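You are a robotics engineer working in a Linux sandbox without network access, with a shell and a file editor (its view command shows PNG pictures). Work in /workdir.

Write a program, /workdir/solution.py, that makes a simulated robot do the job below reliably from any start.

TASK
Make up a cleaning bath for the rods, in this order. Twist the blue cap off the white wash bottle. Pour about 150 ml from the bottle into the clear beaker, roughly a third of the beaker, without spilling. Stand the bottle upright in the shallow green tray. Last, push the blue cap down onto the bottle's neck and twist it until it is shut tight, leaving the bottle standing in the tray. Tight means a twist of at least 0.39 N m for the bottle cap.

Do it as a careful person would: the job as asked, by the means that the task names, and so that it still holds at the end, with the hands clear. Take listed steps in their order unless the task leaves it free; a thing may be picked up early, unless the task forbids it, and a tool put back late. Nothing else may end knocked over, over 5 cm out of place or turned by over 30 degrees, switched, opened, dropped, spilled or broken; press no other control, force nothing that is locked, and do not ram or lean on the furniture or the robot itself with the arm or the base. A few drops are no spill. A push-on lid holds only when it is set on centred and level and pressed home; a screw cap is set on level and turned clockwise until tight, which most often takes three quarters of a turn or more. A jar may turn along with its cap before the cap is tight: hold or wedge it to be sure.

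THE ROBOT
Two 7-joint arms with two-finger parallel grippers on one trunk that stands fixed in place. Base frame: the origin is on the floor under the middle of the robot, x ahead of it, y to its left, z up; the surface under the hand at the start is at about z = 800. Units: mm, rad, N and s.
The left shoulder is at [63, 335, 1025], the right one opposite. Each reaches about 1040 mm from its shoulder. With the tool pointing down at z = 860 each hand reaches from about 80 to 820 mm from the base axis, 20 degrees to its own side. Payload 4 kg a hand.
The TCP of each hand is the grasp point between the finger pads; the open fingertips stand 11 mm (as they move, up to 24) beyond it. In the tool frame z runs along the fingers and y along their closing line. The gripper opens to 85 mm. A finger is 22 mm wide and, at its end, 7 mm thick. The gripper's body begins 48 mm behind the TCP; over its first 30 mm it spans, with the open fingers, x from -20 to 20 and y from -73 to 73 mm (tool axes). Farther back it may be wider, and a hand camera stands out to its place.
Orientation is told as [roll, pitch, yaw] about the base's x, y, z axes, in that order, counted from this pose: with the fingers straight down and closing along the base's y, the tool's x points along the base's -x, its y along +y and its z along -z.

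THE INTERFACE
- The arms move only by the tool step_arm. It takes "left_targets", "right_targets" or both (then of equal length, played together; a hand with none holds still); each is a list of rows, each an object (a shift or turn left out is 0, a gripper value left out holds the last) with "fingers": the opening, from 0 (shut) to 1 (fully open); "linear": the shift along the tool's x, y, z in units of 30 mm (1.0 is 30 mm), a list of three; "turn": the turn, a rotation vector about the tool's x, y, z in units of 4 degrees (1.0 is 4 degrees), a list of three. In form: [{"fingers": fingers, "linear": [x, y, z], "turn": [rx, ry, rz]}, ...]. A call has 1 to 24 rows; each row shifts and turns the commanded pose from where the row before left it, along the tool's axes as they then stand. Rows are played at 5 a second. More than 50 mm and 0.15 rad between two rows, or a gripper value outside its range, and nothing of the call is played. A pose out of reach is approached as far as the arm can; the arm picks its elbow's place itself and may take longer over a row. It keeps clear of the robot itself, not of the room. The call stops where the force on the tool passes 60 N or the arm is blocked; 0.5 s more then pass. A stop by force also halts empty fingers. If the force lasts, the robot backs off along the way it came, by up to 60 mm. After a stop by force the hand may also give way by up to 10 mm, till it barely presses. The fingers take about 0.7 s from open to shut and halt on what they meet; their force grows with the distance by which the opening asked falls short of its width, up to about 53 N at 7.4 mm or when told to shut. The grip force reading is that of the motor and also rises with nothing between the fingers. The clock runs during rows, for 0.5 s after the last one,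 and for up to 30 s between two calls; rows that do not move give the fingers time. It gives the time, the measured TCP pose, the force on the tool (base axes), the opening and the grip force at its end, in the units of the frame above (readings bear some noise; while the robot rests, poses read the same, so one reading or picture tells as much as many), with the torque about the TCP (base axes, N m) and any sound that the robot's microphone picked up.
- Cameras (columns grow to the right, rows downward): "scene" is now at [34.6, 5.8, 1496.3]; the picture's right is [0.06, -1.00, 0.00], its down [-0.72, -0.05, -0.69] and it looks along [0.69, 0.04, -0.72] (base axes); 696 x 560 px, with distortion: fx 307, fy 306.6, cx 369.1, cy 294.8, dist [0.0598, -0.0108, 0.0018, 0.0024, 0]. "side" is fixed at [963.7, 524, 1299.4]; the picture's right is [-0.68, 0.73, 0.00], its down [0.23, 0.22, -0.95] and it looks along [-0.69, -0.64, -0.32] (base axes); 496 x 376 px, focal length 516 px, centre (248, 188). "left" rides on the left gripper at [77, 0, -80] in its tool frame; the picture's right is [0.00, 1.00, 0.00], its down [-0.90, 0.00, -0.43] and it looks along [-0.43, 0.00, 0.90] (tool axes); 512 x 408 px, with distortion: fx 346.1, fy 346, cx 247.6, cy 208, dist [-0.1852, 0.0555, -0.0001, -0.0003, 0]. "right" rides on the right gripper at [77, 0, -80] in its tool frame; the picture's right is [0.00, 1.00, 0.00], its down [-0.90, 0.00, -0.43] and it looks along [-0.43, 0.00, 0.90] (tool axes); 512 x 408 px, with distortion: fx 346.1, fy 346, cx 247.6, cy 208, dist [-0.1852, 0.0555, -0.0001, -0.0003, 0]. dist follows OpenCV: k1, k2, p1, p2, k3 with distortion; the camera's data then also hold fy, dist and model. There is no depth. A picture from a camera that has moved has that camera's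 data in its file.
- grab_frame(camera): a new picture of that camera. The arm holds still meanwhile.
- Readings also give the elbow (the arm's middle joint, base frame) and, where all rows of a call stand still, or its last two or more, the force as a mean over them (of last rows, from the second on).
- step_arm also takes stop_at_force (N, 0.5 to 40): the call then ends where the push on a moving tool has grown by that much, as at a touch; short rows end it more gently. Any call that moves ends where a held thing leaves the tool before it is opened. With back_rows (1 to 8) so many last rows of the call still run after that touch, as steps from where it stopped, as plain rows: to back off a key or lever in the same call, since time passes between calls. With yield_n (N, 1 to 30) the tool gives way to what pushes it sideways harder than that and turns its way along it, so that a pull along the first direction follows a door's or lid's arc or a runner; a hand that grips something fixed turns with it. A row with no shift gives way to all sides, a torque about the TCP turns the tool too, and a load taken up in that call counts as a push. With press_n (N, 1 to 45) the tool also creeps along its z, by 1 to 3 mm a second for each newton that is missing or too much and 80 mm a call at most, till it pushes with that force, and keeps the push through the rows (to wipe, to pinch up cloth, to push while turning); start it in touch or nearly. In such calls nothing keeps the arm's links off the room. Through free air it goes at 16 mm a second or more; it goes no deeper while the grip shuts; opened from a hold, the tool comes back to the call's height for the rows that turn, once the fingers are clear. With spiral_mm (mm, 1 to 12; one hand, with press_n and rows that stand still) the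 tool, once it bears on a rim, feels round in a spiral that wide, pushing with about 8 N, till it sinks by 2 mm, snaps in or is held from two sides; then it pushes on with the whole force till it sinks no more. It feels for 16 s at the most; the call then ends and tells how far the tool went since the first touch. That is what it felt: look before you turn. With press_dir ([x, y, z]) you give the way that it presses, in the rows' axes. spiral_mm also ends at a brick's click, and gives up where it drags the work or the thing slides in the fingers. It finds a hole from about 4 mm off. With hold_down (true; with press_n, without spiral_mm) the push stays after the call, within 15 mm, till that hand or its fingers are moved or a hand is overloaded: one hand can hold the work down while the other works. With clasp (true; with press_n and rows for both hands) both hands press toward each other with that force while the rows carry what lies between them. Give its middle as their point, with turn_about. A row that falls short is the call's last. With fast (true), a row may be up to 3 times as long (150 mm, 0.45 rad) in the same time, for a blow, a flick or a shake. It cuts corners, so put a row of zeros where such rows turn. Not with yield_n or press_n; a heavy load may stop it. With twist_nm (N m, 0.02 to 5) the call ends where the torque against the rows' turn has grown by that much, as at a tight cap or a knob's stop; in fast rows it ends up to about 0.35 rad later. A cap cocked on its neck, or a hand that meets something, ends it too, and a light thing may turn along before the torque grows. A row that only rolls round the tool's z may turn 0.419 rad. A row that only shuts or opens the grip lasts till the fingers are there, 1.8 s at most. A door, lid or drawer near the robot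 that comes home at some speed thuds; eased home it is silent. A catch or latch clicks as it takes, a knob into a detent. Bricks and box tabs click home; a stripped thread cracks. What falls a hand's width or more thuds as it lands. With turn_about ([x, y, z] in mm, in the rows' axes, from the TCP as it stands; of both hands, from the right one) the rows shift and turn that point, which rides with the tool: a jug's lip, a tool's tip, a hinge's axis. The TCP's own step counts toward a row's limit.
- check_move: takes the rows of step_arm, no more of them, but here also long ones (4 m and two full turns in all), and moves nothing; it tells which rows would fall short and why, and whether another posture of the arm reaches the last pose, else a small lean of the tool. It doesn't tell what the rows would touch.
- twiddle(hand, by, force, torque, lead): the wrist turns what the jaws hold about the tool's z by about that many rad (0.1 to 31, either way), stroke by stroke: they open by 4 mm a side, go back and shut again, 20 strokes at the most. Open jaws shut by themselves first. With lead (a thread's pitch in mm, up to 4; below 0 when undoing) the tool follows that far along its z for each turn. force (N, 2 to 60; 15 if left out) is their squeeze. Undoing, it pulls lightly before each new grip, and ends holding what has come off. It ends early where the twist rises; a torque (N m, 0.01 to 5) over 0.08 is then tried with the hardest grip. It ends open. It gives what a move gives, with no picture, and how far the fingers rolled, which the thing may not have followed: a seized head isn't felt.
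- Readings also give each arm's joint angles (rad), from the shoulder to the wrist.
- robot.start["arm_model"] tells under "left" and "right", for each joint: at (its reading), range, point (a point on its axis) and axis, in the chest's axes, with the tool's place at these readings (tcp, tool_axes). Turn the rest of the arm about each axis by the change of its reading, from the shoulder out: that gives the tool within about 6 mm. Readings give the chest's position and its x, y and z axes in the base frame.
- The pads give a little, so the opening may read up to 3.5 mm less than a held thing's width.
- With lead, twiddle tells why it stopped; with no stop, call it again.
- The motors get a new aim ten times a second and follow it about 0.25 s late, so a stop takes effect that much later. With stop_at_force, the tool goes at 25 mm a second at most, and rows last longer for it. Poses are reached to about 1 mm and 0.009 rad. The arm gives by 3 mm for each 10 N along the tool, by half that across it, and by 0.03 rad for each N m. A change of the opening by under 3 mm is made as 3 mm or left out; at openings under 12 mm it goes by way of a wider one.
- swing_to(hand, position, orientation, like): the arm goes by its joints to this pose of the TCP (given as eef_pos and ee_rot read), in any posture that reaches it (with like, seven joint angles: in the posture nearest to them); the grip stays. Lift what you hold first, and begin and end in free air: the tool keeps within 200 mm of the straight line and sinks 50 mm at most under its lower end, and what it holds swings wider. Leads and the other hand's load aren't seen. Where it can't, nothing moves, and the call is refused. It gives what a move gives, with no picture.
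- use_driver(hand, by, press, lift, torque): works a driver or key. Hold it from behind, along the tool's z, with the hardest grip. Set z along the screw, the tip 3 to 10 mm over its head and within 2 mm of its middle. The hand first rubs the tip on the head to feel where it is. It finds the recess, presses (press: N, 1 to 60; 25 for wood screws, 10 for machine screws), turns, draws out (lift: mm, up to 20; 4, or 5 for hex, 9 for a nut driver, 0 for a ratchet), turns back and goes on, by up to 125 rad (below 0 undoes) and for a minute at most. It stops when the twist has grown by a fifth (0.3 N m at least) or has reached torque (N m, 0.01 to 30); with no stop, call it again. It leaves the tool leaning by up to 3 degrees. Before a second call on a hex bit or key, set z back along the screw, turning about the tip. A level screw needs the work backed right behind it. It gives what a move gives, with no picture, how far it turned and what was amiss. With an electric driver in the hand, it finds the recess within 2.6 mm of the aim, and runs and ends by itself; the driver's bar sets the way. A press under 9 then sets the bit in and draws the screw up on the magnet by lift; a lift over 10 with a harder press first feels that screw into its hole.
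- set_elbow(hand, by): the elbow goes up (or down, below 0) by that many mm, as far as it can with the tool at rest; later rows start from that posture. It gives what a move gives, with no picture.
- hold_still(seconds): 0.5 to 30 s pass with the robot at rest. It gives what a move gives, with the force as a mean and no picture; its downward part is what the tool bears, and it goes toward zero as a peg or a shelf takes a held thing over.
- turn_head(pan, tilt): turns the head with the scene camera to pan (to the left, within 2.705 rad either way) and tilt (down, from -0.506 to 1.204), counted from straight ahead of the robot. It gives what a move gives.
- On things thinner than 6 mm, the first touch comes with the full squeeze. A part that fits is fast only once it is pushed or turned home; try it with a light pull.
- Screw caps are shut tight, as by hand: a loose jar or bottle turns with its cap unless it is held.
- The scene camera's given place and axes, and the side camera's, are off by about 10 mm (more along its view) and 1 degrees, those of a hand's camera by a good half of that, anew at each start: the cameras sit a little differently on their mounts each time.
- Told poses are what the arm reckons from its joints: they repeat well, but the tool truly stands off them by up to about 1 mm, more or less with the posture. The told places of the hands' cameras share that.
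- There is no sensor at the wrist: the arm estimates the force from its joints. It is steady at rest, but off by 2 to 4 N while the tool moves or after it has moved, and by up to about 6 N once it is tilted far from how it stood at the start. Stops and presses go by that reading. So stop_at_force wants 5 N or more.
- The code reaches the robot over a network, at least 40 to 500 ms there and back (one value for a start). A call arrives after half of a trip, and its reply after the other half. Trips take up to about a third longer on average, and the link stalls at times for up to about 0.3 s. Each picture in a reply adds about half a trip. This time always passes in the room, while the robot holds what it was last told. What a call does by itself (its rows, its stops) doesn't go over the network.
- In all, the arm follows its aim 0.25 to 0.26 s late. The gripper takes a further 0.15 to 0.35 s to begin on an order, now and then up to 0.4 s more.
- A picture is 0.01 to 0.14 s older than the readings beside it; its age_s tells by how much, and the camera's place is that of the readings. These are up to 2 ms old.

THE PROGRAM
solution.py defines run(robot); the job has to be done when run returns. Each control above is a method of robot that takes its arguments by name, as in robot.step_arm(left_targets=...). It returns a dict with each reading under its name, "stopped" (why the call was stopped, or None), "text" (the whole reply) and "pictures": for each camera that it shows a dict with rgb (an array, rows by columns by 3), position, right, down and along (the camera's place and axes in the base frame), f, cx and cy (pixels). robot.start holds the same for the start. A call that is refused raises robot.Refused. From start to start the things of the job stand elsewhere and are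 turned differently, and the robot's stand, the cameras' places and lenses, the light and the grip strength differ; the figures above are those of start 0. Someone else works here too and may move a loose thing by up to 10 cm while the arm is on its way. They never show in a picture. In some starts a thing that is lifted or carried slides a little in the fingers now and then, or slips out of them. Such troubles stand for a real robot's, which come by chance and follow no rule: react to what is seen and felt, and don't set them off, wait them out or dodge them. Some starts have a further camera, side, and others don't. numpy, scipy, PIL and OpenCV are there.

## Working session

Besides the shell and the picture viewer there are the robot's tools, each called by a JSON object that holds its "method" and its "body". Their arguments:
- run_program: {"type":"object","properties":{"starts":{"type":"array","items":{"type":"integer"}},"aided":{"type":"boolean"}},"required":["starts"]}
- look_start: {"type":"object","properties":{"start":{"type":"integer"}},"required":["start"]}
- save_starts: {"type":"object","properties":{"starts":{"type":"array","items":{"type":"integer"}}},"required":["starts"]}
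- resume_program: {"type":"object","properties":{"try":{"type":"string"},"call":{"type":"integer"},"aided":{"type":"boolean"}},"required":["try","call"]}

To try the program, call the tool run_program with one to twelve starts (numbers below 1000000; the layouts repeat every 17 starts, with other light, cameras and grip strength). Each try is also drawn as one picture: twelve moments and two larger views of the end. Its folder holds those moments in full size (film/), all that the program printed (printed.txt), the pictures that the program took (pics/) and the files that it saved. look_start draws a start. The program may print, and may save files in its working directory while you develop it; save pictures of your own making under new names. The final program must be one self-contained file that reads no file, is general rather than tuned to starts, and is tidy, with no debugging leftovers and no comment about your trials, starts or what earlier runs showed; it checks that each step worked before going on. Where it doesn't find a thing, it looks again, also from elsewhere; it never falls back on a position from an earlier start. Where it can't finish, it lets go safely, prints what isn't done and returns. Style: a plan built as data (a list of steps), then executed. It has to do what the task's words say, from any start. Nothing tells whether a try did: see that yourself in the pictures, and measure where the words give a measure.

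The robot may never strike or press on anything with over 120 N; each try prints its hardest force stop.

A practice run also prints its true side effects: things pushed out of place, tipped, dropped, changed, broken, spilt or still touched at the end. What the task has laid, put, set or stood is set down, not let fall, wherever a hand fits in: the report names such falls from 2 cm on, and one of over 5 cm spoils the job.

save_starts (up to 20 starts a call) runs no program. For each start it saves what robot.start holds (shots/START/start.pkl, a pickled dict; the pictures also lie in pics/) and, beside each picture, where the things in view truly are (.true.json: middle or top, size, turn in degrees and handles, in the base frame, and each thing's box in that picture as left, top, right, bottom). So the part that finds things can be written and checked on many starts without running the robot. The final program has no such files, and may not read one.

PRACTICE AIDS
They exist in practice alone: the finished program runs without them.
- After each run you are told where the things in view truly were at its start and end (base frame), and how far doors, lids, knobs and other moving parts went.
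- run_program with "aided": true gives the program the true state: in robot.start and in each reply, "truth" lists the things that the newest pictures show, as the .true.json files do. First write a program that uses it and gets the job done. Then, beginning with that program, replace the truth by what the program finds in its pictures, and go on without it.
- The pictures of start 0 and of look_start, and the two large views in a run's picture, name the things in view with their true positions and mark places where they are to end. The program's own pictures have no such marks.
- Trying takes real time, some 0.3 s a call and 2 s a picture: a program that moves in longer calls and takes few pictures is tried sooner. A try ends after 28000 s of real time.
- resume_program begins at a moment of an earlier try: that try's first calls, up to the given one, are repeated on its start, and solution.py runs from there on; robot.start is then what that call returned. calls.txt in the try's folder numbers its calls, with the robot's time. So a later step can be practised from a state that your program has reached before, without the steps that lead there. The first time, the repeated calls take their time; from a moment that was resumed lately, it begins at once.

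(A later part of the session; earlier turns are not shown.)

View /workdir/pics/a.png

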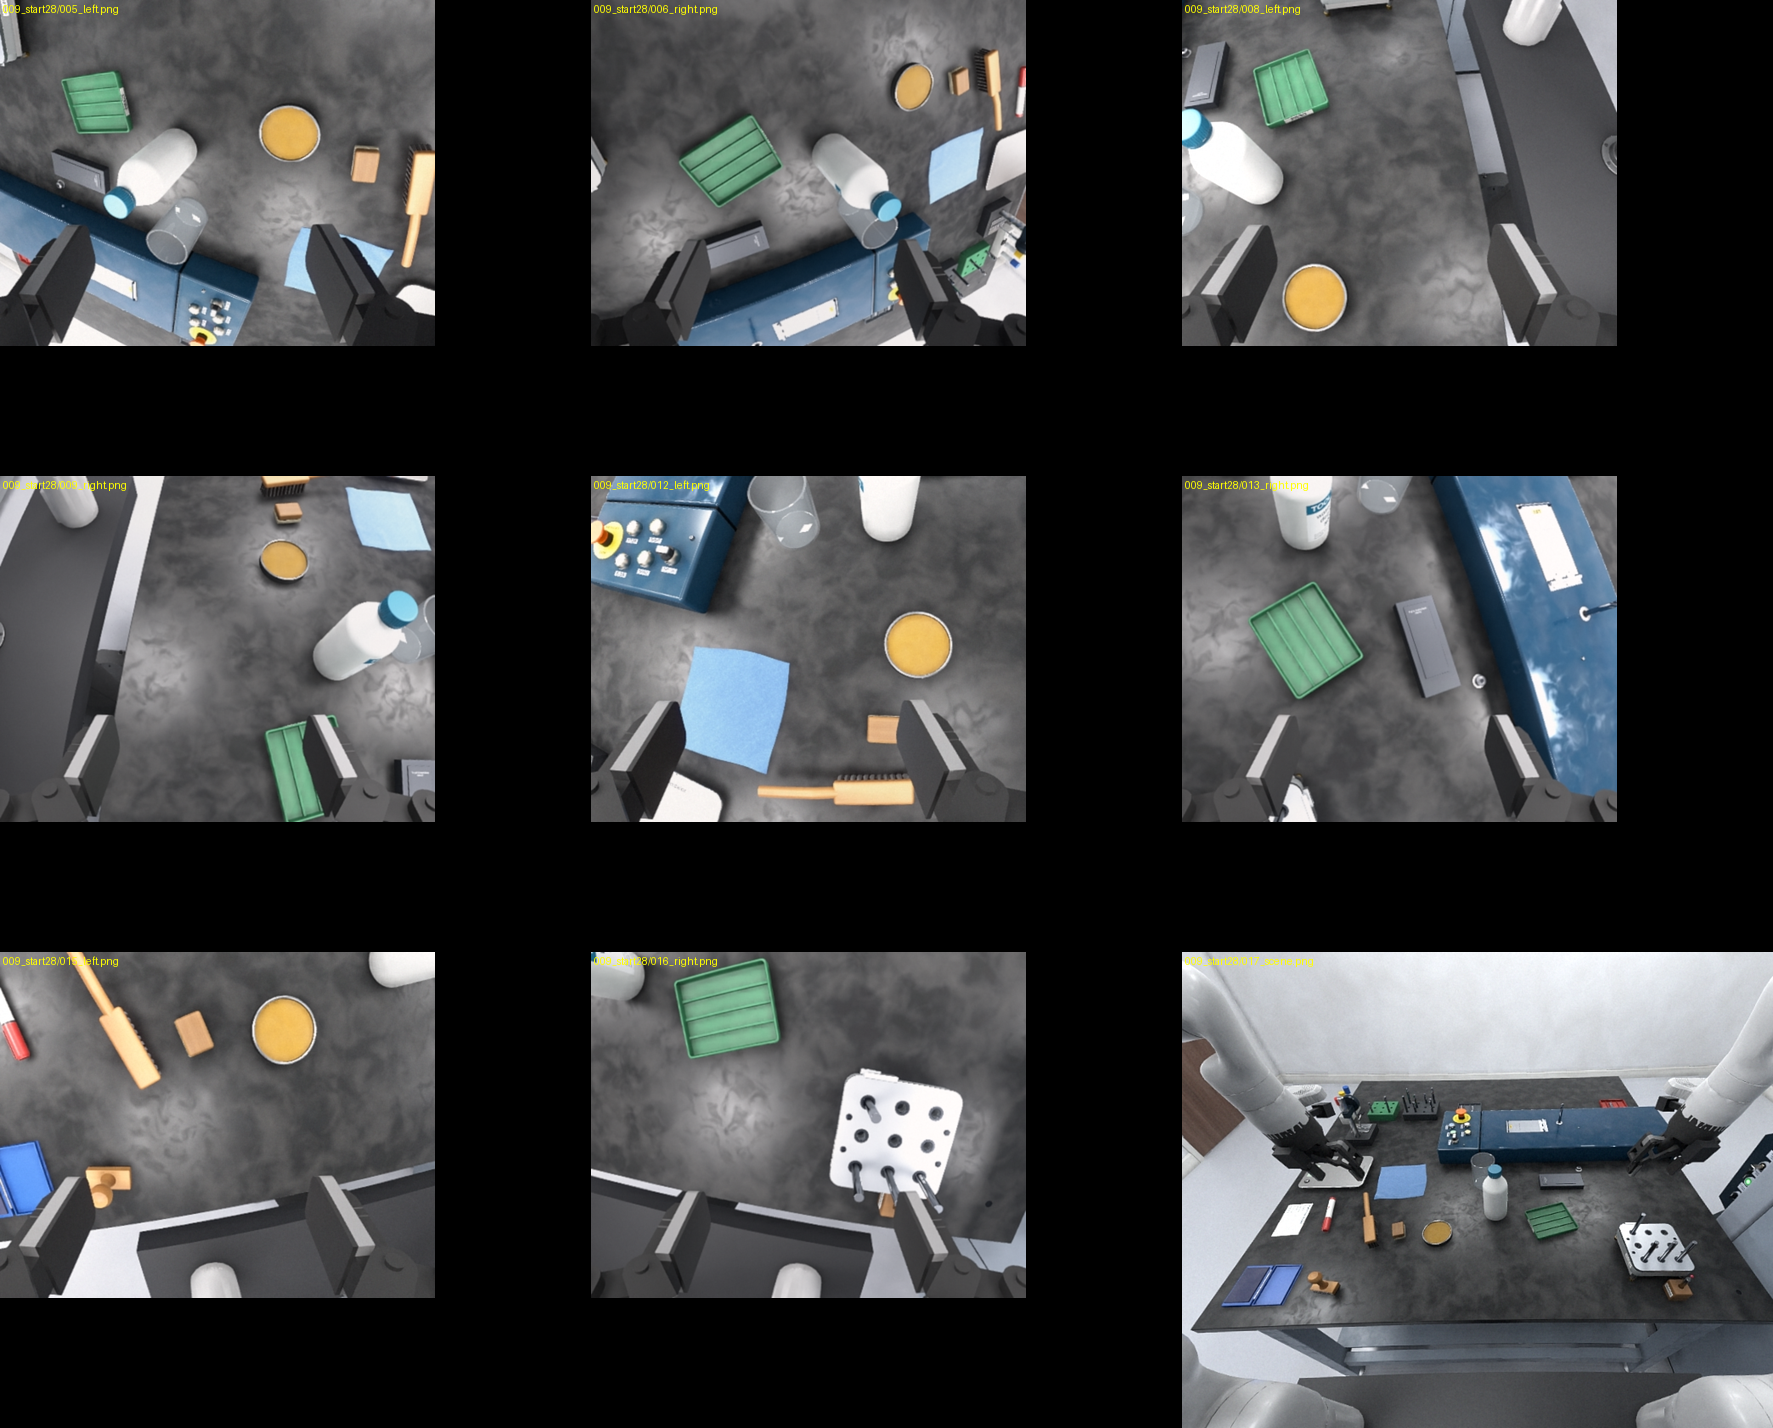

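```bash
cd /workdir; ls; ls dev; cat dev/p0_head.py dev/p1_geom.py dev/p2_view.py dev/devhook.py dev/e8.py
```

```text
dev
pics
runs
shots
solution.py
start0
tab.py
cam.py
devhook.py
e1.py
e2.py
e3.py
e4.py
e5.py
e6.py
e7.py
e8.py
exp_base.py
kin.py
mont.py
p0_head.py
p1_geom.py
p2_view.py
t1.py
t2.py
t3.py
t4.py
u.py
"""Makes up the cleaning bath: cap off, 150 ml into the beaker, bottle into the tray, cap on tight.

One hand holds the bottle from the side and pours by rolling its wrist. The other hand works the
cap from above and, with the cap in its fingers, watches the level rise in the beaker.
Lengths are in mm and angles in rad, in the base frame unless a name says otherwise.
"""
import math

import cv2
import numpy as np
from scipy import ndimage
from scipy.optimize import least_squares
from scipy.spatial.transform import Rotation

DEG = math.pi / 180
UP = np.array([0.0, 0.0, 1.0])
TOOL_DOWN = np.diag([-1.0, 1.0, -1.0])
SIDE = {"left": 1, "right": -1}
OTHER = {"left": "right", "right": "left"}
BENCH = 800.0

# The things of the job.
BOTTLE_R, BOTTLE_H = 37.0, 188.0
BOTTLE_PROFILE = np.array([(0, 16.5), (14, 16.5), (16, 19), (20, 18.5), (52, 37), (188, 37)])
MOUTH_R, NECK_R, COLLAR_DROP = 14.0, 16.5, 16.0
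CAP_R, CAP_H, CAP_TOP, THREAD_PITCH = 19.0, 16.0, 191.0, 4.0
BEAKER_R, BEAKER_H = 39.0, 110.0
TRAY_SIZE, TRAY_H, TRAY_FLOOR = (135.0, 112.0), 16.0, 9.0

# The hand camera's place and line of sight in the tool frame.
EYE = np.array([77.0, 0.0, -80.0])
GAZE = np.array([-0.43, 0.0, 0.903])


# ---------------------------------------------------------------- geometry

def unit(v):
    v = np.asarray(v, float)
    return v / np.maximum(np.linalg.norm(v, axis=-1, keepdims=True), 1e-9)


def rot(vector):
    return Rotation.from_rotvec(np.asarray(vector, float)).as_matrix()


def rotvec(R):
    return Rotation.from_matrix(R).as_rotvec()


def heading(yaw):
    return np.array([math.cos(yaw), math.sin(yaw), 0.0])


def gap(a, b):
    """Distance in the plane of the bench."""
    return math.hypot(a[0] - b[0], a[1] - b[1])


def aimed(yaw, dip=math.pi / 2):
    """Tool axes with the fingers toward yaw and dip below level, the camera behind or beneath."""
    return rot(UP * yaw) @ rot([0, dip - math.pi / 2, 0]) @ TOOL_DOWN


def swivel(a, b):
    """The least rotation that takes direction a to direction b."""
    a, b = unit(a), unit(b)
    return rot(unit(np.cross(a, b)) * math.acos(np.clip(a @ b, -1, 1)))


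def looking(eye, target, yaw):
    """The tool pose that has its camera at eye, looking at target."""
    R = swivel(aimed(yaw) @ GAZE, np.subtract(target, eye)) @ aimed(yaw)
    return eye - R @ EYE, R


def between(a, b, count):
    """count poses on the straight way from pose a to pose b, b included."""
    share = np.arange(1, count + 1)[:, None] / count
    return list(zip(a[0] + share * (b[0] - a[0]), a[1] @ rot(share * rotvec(a[1].T @ b[1]))))


class Arm:
    """Kinematics of one arm, for many postures at a time."""

    def __init__(self, model, chest):
        self.at = np.array(model["at"])
        self.low, self.high = np.array(model["range"]).T
        self.points = np.array(model["point"]) + chest
        self.axes = unit(model["axis"])
        self.skews = np.cross(np.eye(3), self.axes[:, None])
        self.tcp = np.array(model["tcp"]) + chest
        self.tool = Rotation.from_matrix(np.array(model["tool_axes"]).T).as_matrix()
        self.shoulder = self.points[1]

    def forward(self, q):
        """The TCPs, tool axes, joint places and joint axes of postures q."""
        R, shift = np.tile(np.eye(3), (len(q), 1, 1)), np.zeros((len(q), 3))
        points, axes = np.empty((2, len(q), 7, 3))
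        for i, K in enumerate(self.skews):
            points[:, i], axes[:, i] = R @ self.points[i] + shift, R @ self.axes[i]
            angle = (q[:, i] - self.at[i])[:, None, None]
            R = R @ (np.eye(3) + np.sin(angle) * K + (1 - np.cos(angle)) * (K @ K))
            shift = points[:, i] - R @ self.points[i]
        return R @ self.tcp + shift, R @ self.tool, points, axes

    def inverse(self, p, R, q, rounds):
        """Postures near q that reach the poses (p, R), and by how much each falls short."""
        for left in range(rounds, -1, -1):
            tcp, tool, points, axes = self.forward(q)
            error = np.c_[(p - tcp) / 300, rotvec(R @ tool.transpose(0, 2, 1))]
            if left == 0:
                return q, 300 * np.linalg.norm(error, axis=1)
            Jt = np.concatenate([np.cross(axes, tcp[:, None] - points) / 300, axes], 2)
            damped = Jt.transpose(0, 2, 1) @ Jt + 1e-3 * np.eye(6)
            step = (Jt @ np.linalg.solve(damped, error[..., None]))[..., 0]
            step /= np.maximum(1, 2 * np.abs(step).max(1, keepdims=True))
            q = np.clip(q + step, self.low, self.high)


# ---------------------------------------------------------------- pictures

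class View:
    """One picture with the geometry of the camera that took it."""

    def __init__(self, camera, picture):
        self.camera = camera
        self.rgb = np.asarray(picture["rgb"])
        told = np.array([picture[k] for k in ("right", "down", "along")], float)
        self.told = np.array(picture["position"], float), Rotation.from_matrix(told).as_matrix()
        self.origin, self.axes = self.told
        f = picture["f"]
        self.K = np.array([[f, 0, picture["cx"]], [0, picture.get("fy", f), picture["cy"]], [0, 0, 1.0]])
        self.dist = np.array(picture.get("dist", np.zeros(5)), float)
        self.tone = cv2.GaussianBlur(np.log(self.rgb.astype(np.float32) + 20), (0, 0), 0.8)

    def correct(self, mount):
        """Takes in how the camera sits off its told place: a shift and a turn, in its own axes."""
        self.origin = self.told[0] + mount[:3] @ self.told[1]
        self.axes = rot(mount[3:]) @ self.told[1]
        return self

    def project(self, points):
        c = (np.asarray(points, float) - self.origin) @ self.axes.T
        z = np.maximum(c[..., 2], 1e-3)
        x, y = c[..., 0] / z, c[..., 1] / z
        r2 = np.minimum(x * x + y * y, 3.0)
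        k1, k2, p1, p2, k3 = self.dist
        gain = 1 + r2 * (k1 + r2 * (k2 + r2 * k3))
        u = x * gain + 2 * p1 * x * y + p2 * (r2 + 2 * x * x)
        v = y * gain + p1 * (r2 + 2 * y * y) + 2 * p2 * x * y
        return np.stack([u * self.K[0, 0] + self.K[0, 2], v * self.K[1, 1] + self.K[1, 2]], -1)

    def slopes(self, pixels):
        """The lines of sight through pixels, in the camera's axes, one unit deep."""
        pixels = np.asarray(pixels, float).reshape(-1, 1, 2)
        flat = cv2.undistortPointsIter(pixels, self.K, self.dist, None, None, (cv2.TERM_CRITERIA_COUNT, 20, 0))
        return np.c_[flat.reshape(-1, 2), np.ones(len(pixels))]

    def on_level(self, pixels, z):
        rays = self.slopes(pixels) @ self.axes
        return self.origin + rays * ((z - self.origin[2]) / np.minimum(rays[:, 2:], -1e-3))

    def sample(self, image, points):
        """The values of image where the points show, 0 outside the picture."""
        pixels = self.project(points).astype(np.float32)
        count = pixels.size // 2
        table = np.resize(pixels.reshape(-1, 2), (count // 1024 + 1, 1024, 2))
        values = cv2.remap(image, table, None, cv2.INTER_LINEAR)
        return values.reshape(-1, *image.shape[2:])[:count].reshape(*pixels.shape[:-1], *image.shape[2:])




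# ======== dev hook (not part of the final program)
import json as _json, builtins as _b, time as _time, traceback as _tb
np.set_printoptions(precision=1, suppress=True, linewidth=220)
_LOG = open('log.txt', 'w')
def log(*a): _b.print(*a, file=_LOG, flush=True)
def print(*a): _b.print(*a); log('PRINT', *a)
class _Proxy:
    def __init__(self, robot):
        self._r = robot; self.start = robot.start; self.Refused = robot.Refused; self.n = 0; self.truth = {}; self.pics = 0
        self._note(robot.start)
        import pickle; pickle.dump({k: v for k, v in robot.start.items() if k != 'pictures'}, open('start.pkl', 'wb'))
    def _note(self, r):
        for t in r.get('truth') or []:
            if 'centre' in t: self.truth[t['name']] = t
    def __getattr__(self, name):
        def f(**kw):
            self.n += 1
            try: r = getattr(self._r, name)(**kw)
            except self._r.Refused as e:
                log(self.n, name, 'REFUSED', e); raise
            self._note(r)
            opts = {k: (len(v) if k.endswith('targets') else np.round(v, 2).tolist() if isinstance(v, list) else v) for k, v in kw.items()}
            if name == 'grab_frame':
                self.pics += 1
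                T = {t['name'].split()[-1]: (t['centre'], t['tilt']) for t in r.get('truth') or [] if 'centre' in t and t['name'] in ('tool wash bottle', 'bottle cap', 'cleaning beaker', 'green rod tray')}
                log(self.n, 'PIC', self.pics, kw['camera'], _json.dumps(T))
            elif name == 'check_move': log(self.n, name, r['text'][:160].replace('\n', ' | '))
            else:
                hs = [h for h in SIDE if h + '_targets' in kw or kw.get('hand') == h]
                log(self.n, name, r['time_s'], opts, ('STOP ' + r['stopped'][:90]) if r['stopped'] else '', r.get('sound', ''), r.get('fingers rolled', ''),
                    *[f"\n      {h[0]} {r[h+'_eef_pos']} {r[h+'_ee_rot']} F{r[h+'_contact_force']} Tz{r[h+'_torque'][2]} o{r[h+'_opening']} g{r[h+'_finger_force']} q{np.round(r[h+'_joint angles'], 2).tolist()}" for h in hs])
                for l in r['text'].split('\n'):
                    if not l.startswith(('left_', 'right_', 'chest', 'head', 'time_s', 'left joints', 'right joints', 'stopped', 'strokes', 'fingers rolled')): log('      >>', l[:200])
            return r
        return f
_run = run
def run(robot):
    global PROXY
    PROXY = _Proxy(robot); t = _time.process_time()
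    try: _run(PROXY)
    except Exception:
        log(_tb.format_exc()); raise
    finally: log('cpu', _time.process_time() - t)
SURVEY = [((340, 180, 1230), (640, 60), 20), ((400, 160, 1230), (400, 10), 85), ((560, 260, 1220), (680, 230), 110), ((520, 330, 1200), (400, 300), 170)]
def rows(a, way):
    out=[]
    for b in way:
        out.append({'linear':(a[1].T@(b[0]-a[0])/30).tolist(),'turn':(rotvec(a[1].T@b[1])/(4*DEG)).tolist()}); a=b
    return out
def run(robot):
    S=robot.start; cur={}
    robot.turn_head(pan=0.0,tilt=0.85)
    def sp(h,i):
        k=SIDE[h]; eye,t,yaw=SURVEY[i]
        return looking(np.array(eye)*[1,k,1.],np.array([t[0],t[1]*k,800.]),k*yaw*DEG)
    for h in SIDE:
        A=Arm(S['arm_model'][h], np.array(S['chest position'])); p,R=sp(h,0)
        q,e=A.inverse(p[None],R[None],np.array([[0.3,0.2,0,1.5,0,1.4,2.5]]),20)
        robot.swing_to(hand=h,position=p.tolist(),orientation=Rotation.from_matrix(R@TOOL_DOWN).as_euler('xyz').tolist(),like=q[0].tolist())
    for i in range(4):
        if i: robot.step_arm(**{h+'_targets':rows(sp(h,i-1),between(sp(h,i-1),sp(h,i),12)) for h in SIDE})
        for h in SIDE: robot.grab_frame(camera=h)
    robot.grab_frame(camera='scene')
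```

```bash
cd /workdir; cat dev/exp_base.py; cat dev/u.py; cat dev/mont.py; ls runs; ls runs/009_start18 runs/009_start18/pics
```

```text
import pickle, builtins
LOG=open('log.txt','w')
def print(*a): builtins.print(*a,file=LOG,flush=True)
say=builtins.print
np.set_printoptions(precision=2, suppress=True, linewidth=200)
class Rig:
    def __init__(self, robot):
        self.robot = robot; self.last = robot.start; self.n = 0; self.log=[]; self.cmd={h:self.pose(h) for h in ('left','right')}
    def call(self, name, verbose=False, **kw):
        r = getattr(self.robot, name)(**kw)
        if 'left_eef_pos' in r: self.last = r
        self.n += 1
        extra=[l for l in r['text'].split('\n') if not l.startswith(('left_','right_','chest','head','time_s','taken','left joints','right joints'))]
        if extra: print('   >>',extra)
        if verbose: print(f'--- {self.n} {name}', list(r), list(r.get('pictures') or {})); print(r['text'])
        elif 'left_eef_pos' in r:
            print(self.n, name, r['time_s'], 'stop', r['stopped'], list(r.get('pictures') or {}), *[f"\n    {h}: {r[h+'_eef_pos']} {r[h+'_ee_rot']} F{r[h+'_contact_force']} T{r[h+'_torque']} o{r[h+'_opening']} g{r[h+'_finger_force']} q{r[h+'_joint angles']}" for h in ('left','right') if h+'_eef_pos' in r and (h+'_targets' in kw or kw.get('hand')==h or name=='hold_still')])
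        return r
    def pose(self, h):
        return np.array(self.last[h + '_eef_pos']), from_rpy(self.last[h + '_ee_rot'])
    def rows(self, h, way, step=40, turn=0.13, fingers=None):
        p0, R0 = self.cmd[h]; out = []
        for p1, R1 in way:
            p1=np.array(p1,float)
            w = rotvec(R0.T @ R1)
            n = max(1, math.ceil(np.linalg.norm(p1 - p0) / step), math.ceil(np.linalg.norm(w) / turn))
            for k in range(n):
                Rk = R0 @ rot(w * k / n)
                row = {'linear': (Rk.T @ (p1 - p0) / n / 30).tolist(), 'turn': (w / n / math.radians(4)).tolist()}
                if fingers is not None: row['fingers'] = fingers
                out.append(row)
            p0, R0 = p1, R1
        return out
    def go(self, h, way, step=40, turn=0.13, fingers=None, **kw):
        rows = self.rows(h, way, step, turn, fingers)
        for i in range(0, len(rows), 24):
            r = self.call('step_arm', **{h + '_targets': rows[i:i + 24]}, **kw)
            if r['stopped']: break
        p, R = self.pose(h)
        self.cmd[h] = (p,R) if r['stopped'] else (np.array(way[-1][0],float), way[-1][1])
        print('    err', p - way[-1][0], np.degrees(rotvec(R @ way[-1][1].T)))
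        return r
    def grip(self, h, f, **kw):
        return self.call('step_arm', **{h + '_targets': [{'fingers': f}, {}, {}]}, **kw)
    def swing(self, h, p, R, like=None, **kw):
        a = dict(hand=h, position=[float(x) for x in p], orientation=to_rpy(R).tolist())
        if like is not None: a['like'] = [float(x) for x in like]
        r=self.call('swing_to', **a, **kw); self.cmd[h]=(np.array(p,float),R); return r
    def snap(self, cam):
        return self.call('grab_frame', camera=cam)
def truth(r, name):
    for t in r['truth']:
        if t['name'] == name and 'centre' in t: return np.array(t['centre'])
import json, glob, os, sys, pickle
from kin import *
exec(open('/workdir/dev/cam.py').read())
from PIL import Image
np.set_printoptions(precision=2, suppress=True, linewidth=200)
def load(f):
    d=json.load(open(f[:-4]+'.json')); d['rgb']=np.array(Image.open(f).convert('RGB')); return View(d)
def tri(vs, px):
    A=np.zeros((3,3)); b=np.zeros(3)
    for v,p in zip(vs,px):
        d=unit(v.rays([p])[0]); M=np.eye(3)-np.outer(d,d); A+=M; b+=M@v.origin
    return np.linalg.solve(A,b)
def crop(img,x0,y0,x1,y1,s):
    return cv2.resize(img[y0:y1,x0:x1],None,fx=s,fy=s,interpolation=cv2.INTER_CUBIC)
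def save(name,ims,cols=None):
    cols=cols or len(ims); h=max(i.shape[0] for i in ims); w=max(i.shape[1] for i in ims)
    W=np.zeros((h*math.ceil(len(ims)/cols),w*cols,3),np.uint8)
    for k,i in enumerate(ims):
        if i.ndim==2: i=np.dstack([i]*3)
        W[(k//cols)*h:(k//cols)*h+i.shape[0],(k%cols)*w:(k%cols)*w+i.shape[1]]=i
    Image.fromarray(W).save('/workdir/pics/'+name+'.png')
import sys, math
from PIL import Image, ImageDraw
out, cols, scale = sys.argv[1], int(sys.argv[2]), float(sys.argv[3])
ims=[(f,Image.open(f).convert('RGB')) for f in sys.argv[4:]]
w=int(max(i.width for _,i in ims)*scale); h=int(max(i.height for _,i in ims)*scale)
W=Image.new('RGB',(w*cols,h*math.ceil(len(ims)/cols)))
for k,(f,i) in enumerate(ims):
    i=i.resize((int(i.width*scale),int(i.height*scale)),Image.LANCZOS)
    ImageDraw.Draw(i).text((3,3),'/'.join(f.split('/')[-3::2])[-34:],fill=(255,255,0))
    W.paste(i,((k%cols)*w,(k//cols)*h))
W.save(out)
002_start0
003_start0
004_start0
004_start17
004_start34
005_start0
005_start102
005_start17
005_start51
005_start68
005_start85
006_start85
007_start85
008_start85
009_start18
009_start20
009_start21
009_start24
009_start25
009_start27
009_start28
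009_start32
runs/009_start18:
calls.txt
film
film.png
log.txt
pics
printed.txt
solution.py
start.pkl

runs/009_start18/pics:
000_left.json
000_left.png
000_right.json
000_right.png
000_scene.json
000_scene.png
000_side.json
000_side.png
005_left.json
005_left.png
006_right.json
006_right.png
008_left.json
008_left.png
009_right.json
009_right.png
012_left.json
012_left.png
013_right.json
013_right.png
015_left.json
015_left.png
016_right.json
016_right.png
018_scene.json
018_scene.png
```

```bash
cd /workdir; python3 dev/mont.py pics/m.png 3 1.0 runs/009_start18/pics/0{05,06,08,09,12,13,15,16}_*.png runs/009_start18/pics/018_scene.png; cat runs/009_start18/log.txt | cut -c1-400; cat shots/1/pics/000_scene.true.json | head -c 3000; cat runs/009_start18/pics/005_left.json
```

```text
1 turn_head 1.3 {'pan': 0.0, 'tilt': 0.85}   
2 swing_to 3.7 {'hand': 'left', 'position': [427.48, 167.43, 1162.79], 'orientation': [-0.37, -0.09, 0.19], 'like': [0.17, 0.03, -0.01, 1.53, -0.31, 1.38, 2.82]}    
      l [427.5, 167.7, 1162.7] [-0.367, -0.094, 0.185] F[-0.5, -0.5, -0.7] Tz0.18 o85.0 g0.1 q[0.49, 0.02, 0.32, 1.54, -0.32, 1.38, 2.84]
3 swing_to 5.8 {'hand': 'right', 'position': [427.48, -167.43, 1162.79], 'orientation': [0.37, -0.09, -0.19], 'like': [0.17, 0.03, -0.01, 1.53, -0.31, 1.38, 2.82]}    
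      r [427.5, -167.4, 1162.4] [0.361, -0.092, -0.185] F[-0.3, -1.2, -1.1] Tz-0.03 o85.0 g0.1 q[0.31, 0.03, 0.13, 1.53, -0.31, 1.38, 2.82]
4 PIC 1 left {"bottle": [[681.0, -38.0, 894.0], 0], "beaker": [[756.0, 189.0, 855.0], 0], "cap": [[681.0, -38.0, 983.0], 0], "tray": [[529.0, 67.0, 808.0], 0]}
5 PIC 2 right {"bottle": [[681.0, -38.0, 894.0], 0], "beaker": [[756.0, 189.0, 855.0], 0], "cap": [[681.0, -38.0, 983.0], 0], "tray": [[529.0, 67.0, 808.0], 0]}
6 step_arm 10.0 {'left_targets': 12, 'right_targets': 12}    
      l [403.1, 157.7, 1118.8] [-0.038, 0.777, 1.457] F[0.1, -0.3, 1.4] Tz0.18 o85.0 g0.1 q[0.28, 0.15, 0.48, 1.77, -0.82, 1.52, 2.03] 
      r [403.7, -158.5, 1119.3] [0.043, 0.78, -1.451] F[0.7, -2.1, -1.0] Tz0.15 o85.0 g0.1 q[0.12, 0.14, 0.3, 1.76, -0.8, 1.5, 2.02]
7 PIC 3 left {"bottle": [[681.0, -38.0, 894.0], 0], "beaker": [[756.0, 189.0, 855.0], 0], "cap": [[681.0, -38.0, 983.0], 0], "tray": [[529.0, 67.0, 808.0], 0]}
8 PIC 4 right {"bottle": [[681.0, -38.0, 894.0], 0], "beaker": [[756.0, 189.0, 855.0], 0], "cap": [[681.0, -38.0, 983.0], 0], "tray": [[529.0, 67.0, 808.0], 0]}
9 step_arm 14.2 {'left_targets': 12, 'right_targets': 12}    
      l [579.6, 286.4, 1113.8] [-0.286, 0.576, 1.722] F[0.6, -1.2, 0.4] Tz0.34 o85.0 g0.0 q[0.21, 0.3, 0.62, 1.53, -0.83, 1.28, 1.93] 
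      r [579.9, -286.8, 1113.6] [0.291, 0.577, -1.717] F[-0.1, -0.2, -1.0] Tz-0.16 o85.0 g0.0 q[0.07, 0.28, 0.44, 1.53, -0.77, 1.24, 1.89]
10 PIC 5 left {"bottle": [[681.0, -38.0, 894.0], 0], "beaker": [[756.0, 189.0, 855.0], 0], "cap": [[681.0, -38.0, 983.0], 0], "tray": [[529.0, 67.0, 808.0], 0]}
11 PIC 6 right {"bottle": [[681.0, -38.0, 894.0], 0], "beaker": [[756.0, 189.0, 855.0], 0], "cap": [[681.0, -38.0, 983.0], 0], "tray": [[529.0, 67.0, 808.0], 0]}
12 step_arm 18.5 {'left_targets': 12, 'right_targets': 12}    
      l [456.1, 328.0, 1108.6] [0.119, 0.168, 3.03] F[0.3, -0.8, 0.6] Tz-0.14 o85.0 g0.0 q[0.54, 0.1, 0.74, 1.6, -0.23, 1.35, 0.35] 
      r [456.2, -327.8, 1108.4] [-0.119, 0.168, -3.028] F[0.1, -0.8, 0.5] Tz-0.01 o85.0 g0.0 q[0.36, 0.09, 0.53, 1.6, -0.21, 1.34, 0.33]
13 PIC 7 left {"bottle": [[681.0, -38.0, 894.0], 0], "beaker": [[756.0, 189.0, 855.0], 0], "cap": [[681.0, -38.0, 983.0], 0]}
14 PIC 8 right {"bottle": [[681.0, -38.0, 894.0], 0], "beaker": [[756.0, 189.0, 855.0], 0], "cap": [[681.0, -38.0, 983.0], 0]}
15 PIC 9 scene {"bottle": [[681.0, -38.0, 894.0], 0], "beaker": [[756.0, 189.0, 855.0], 0], "cap": [[681.0, -38.0, 983.0], 0]}
cpu 0.19053140899999998
{"time_s": 0.0, "things": [{"name": "tool wash bottle", "centre": [681.0, -38.0, 894.0], "size": [74.0, 74.0, 188.0], "yaw": 34.0, "tilt": 0, "foot_top_z": [800.0, 988.0], "box": [417, 301, 451, 358]}, {"name": "cleaning beaker", "centre": [756.0, 189.0, 855.0], "size": [80.0, 78.0, 110.0], "yaw": 93.0, "tilt": 0, "foot_top_z": [800.0, 910.0], "box": [341, 283, 368, 328]}, {"name": "green rod tray", "top": [529.0, 67.0, 804.0], "size": [126.0, 104.0], "yaw": 44.0}, {"name": "oil felt tin", "centre": [330.0, 258.0, 808.0], "size": [90.0, 90.0, 16.0], "yaw": -180.0, "tilt": 0, "foot_top_z": [800.0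, 816.0], "box": [254, 434, 302, 484]}, {"name": "green rod tray", "centre": [529.0, 67.0, 808.0], "size": [135.0, 112.0, 16.0], "yaw": 44.0, "tilt": 0, "foot_top_z": [800.0, 816.0], "box": [352, 359, 421, 423]}, {"name": "felt oiling block", "centre": [340.0, 378.0, 812.0], "size": [50.0, 34.0, 24.0], "yaw": -165.0, "tilt": 0, "foot_top_z": [800.0, 824.0], "box": [213, 428, 238, 458]}, {"name": "bench brush", "centre": [567.0, 397.0, 822.0], "size": [200.0, 30.0, 45.0], "yaw": -160.0, "tilt": 0, "foot_top_z": [800.0, 845.0], "box": [251, 323, 269, 393]}, {"name": "bottle cap", "centre": [681.0, -38.0, 983.0], "size": [38.0, 38.0, 16.0], "yaw": 34.0, "tilt": 0, "foot_top_z": [975.0, 991.0], "box": [430, 290, 448, 305]}, {"name": "carbide rod blank", "centre": [385.0, -376.0, 894.0], "size": [10.0, 10.0, 100.0], "yaw": -180.0, "tilt": 0, "foot_top_z": [844.0, 944.0], "box": [624, 451, 657, 482]}, {"name": "rubber stamp", "centre": [350.0, 450.0, 839.0], "size": [62.0, 30.0, 78.0], "yaw": -100.0, "tilt": 0, "foot_top_z": [800.0, 878.0], "box": [179, 412, 214, 447]}, {"name": "carbide rod blank", "centre": [469.0, -376.0, 894.0], "size": [10.0, 10.0, 100.0], "yaw": -180.0, "tilt": 0, "foot_top_z": [844.0, 944.0], "box": [606, 406, 633, 435]}, {"name": "carbide rod blank", "centre": [385.0, -418.0, 894.0], "size": [10.0, 10.0, 100.0], "yaw": -110.0, "tilt": 0, "foot_top_z": [844.0, 944.0], "box": [652, 458, 688, 488]}, {"name": "carbide rod blank", "centre": [385.0, -460.0, 894.0], "size": [10.0, 10.0, 100.0], "yaw": -40.0, "tilt": 0, "foot_top_z": [844.0, 944.0], "box": [681, 463, 721, 493]}]}{"position": [339.7, 180.0, 1230.2], "right": [-0.1385, 0.9237, -0.3572], "down": [0.8181, 0.31, 0.4844], "along": [0.5581, -0.2252, -0.7987], "f": 346.1, "cx": 247.6, "cy": 208.0, "fy":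 346.0, "dist": [-0.1852, 0.0555, -0.0001, -0.0003, 0], "model": "radial", "age_s": 0.024}
```

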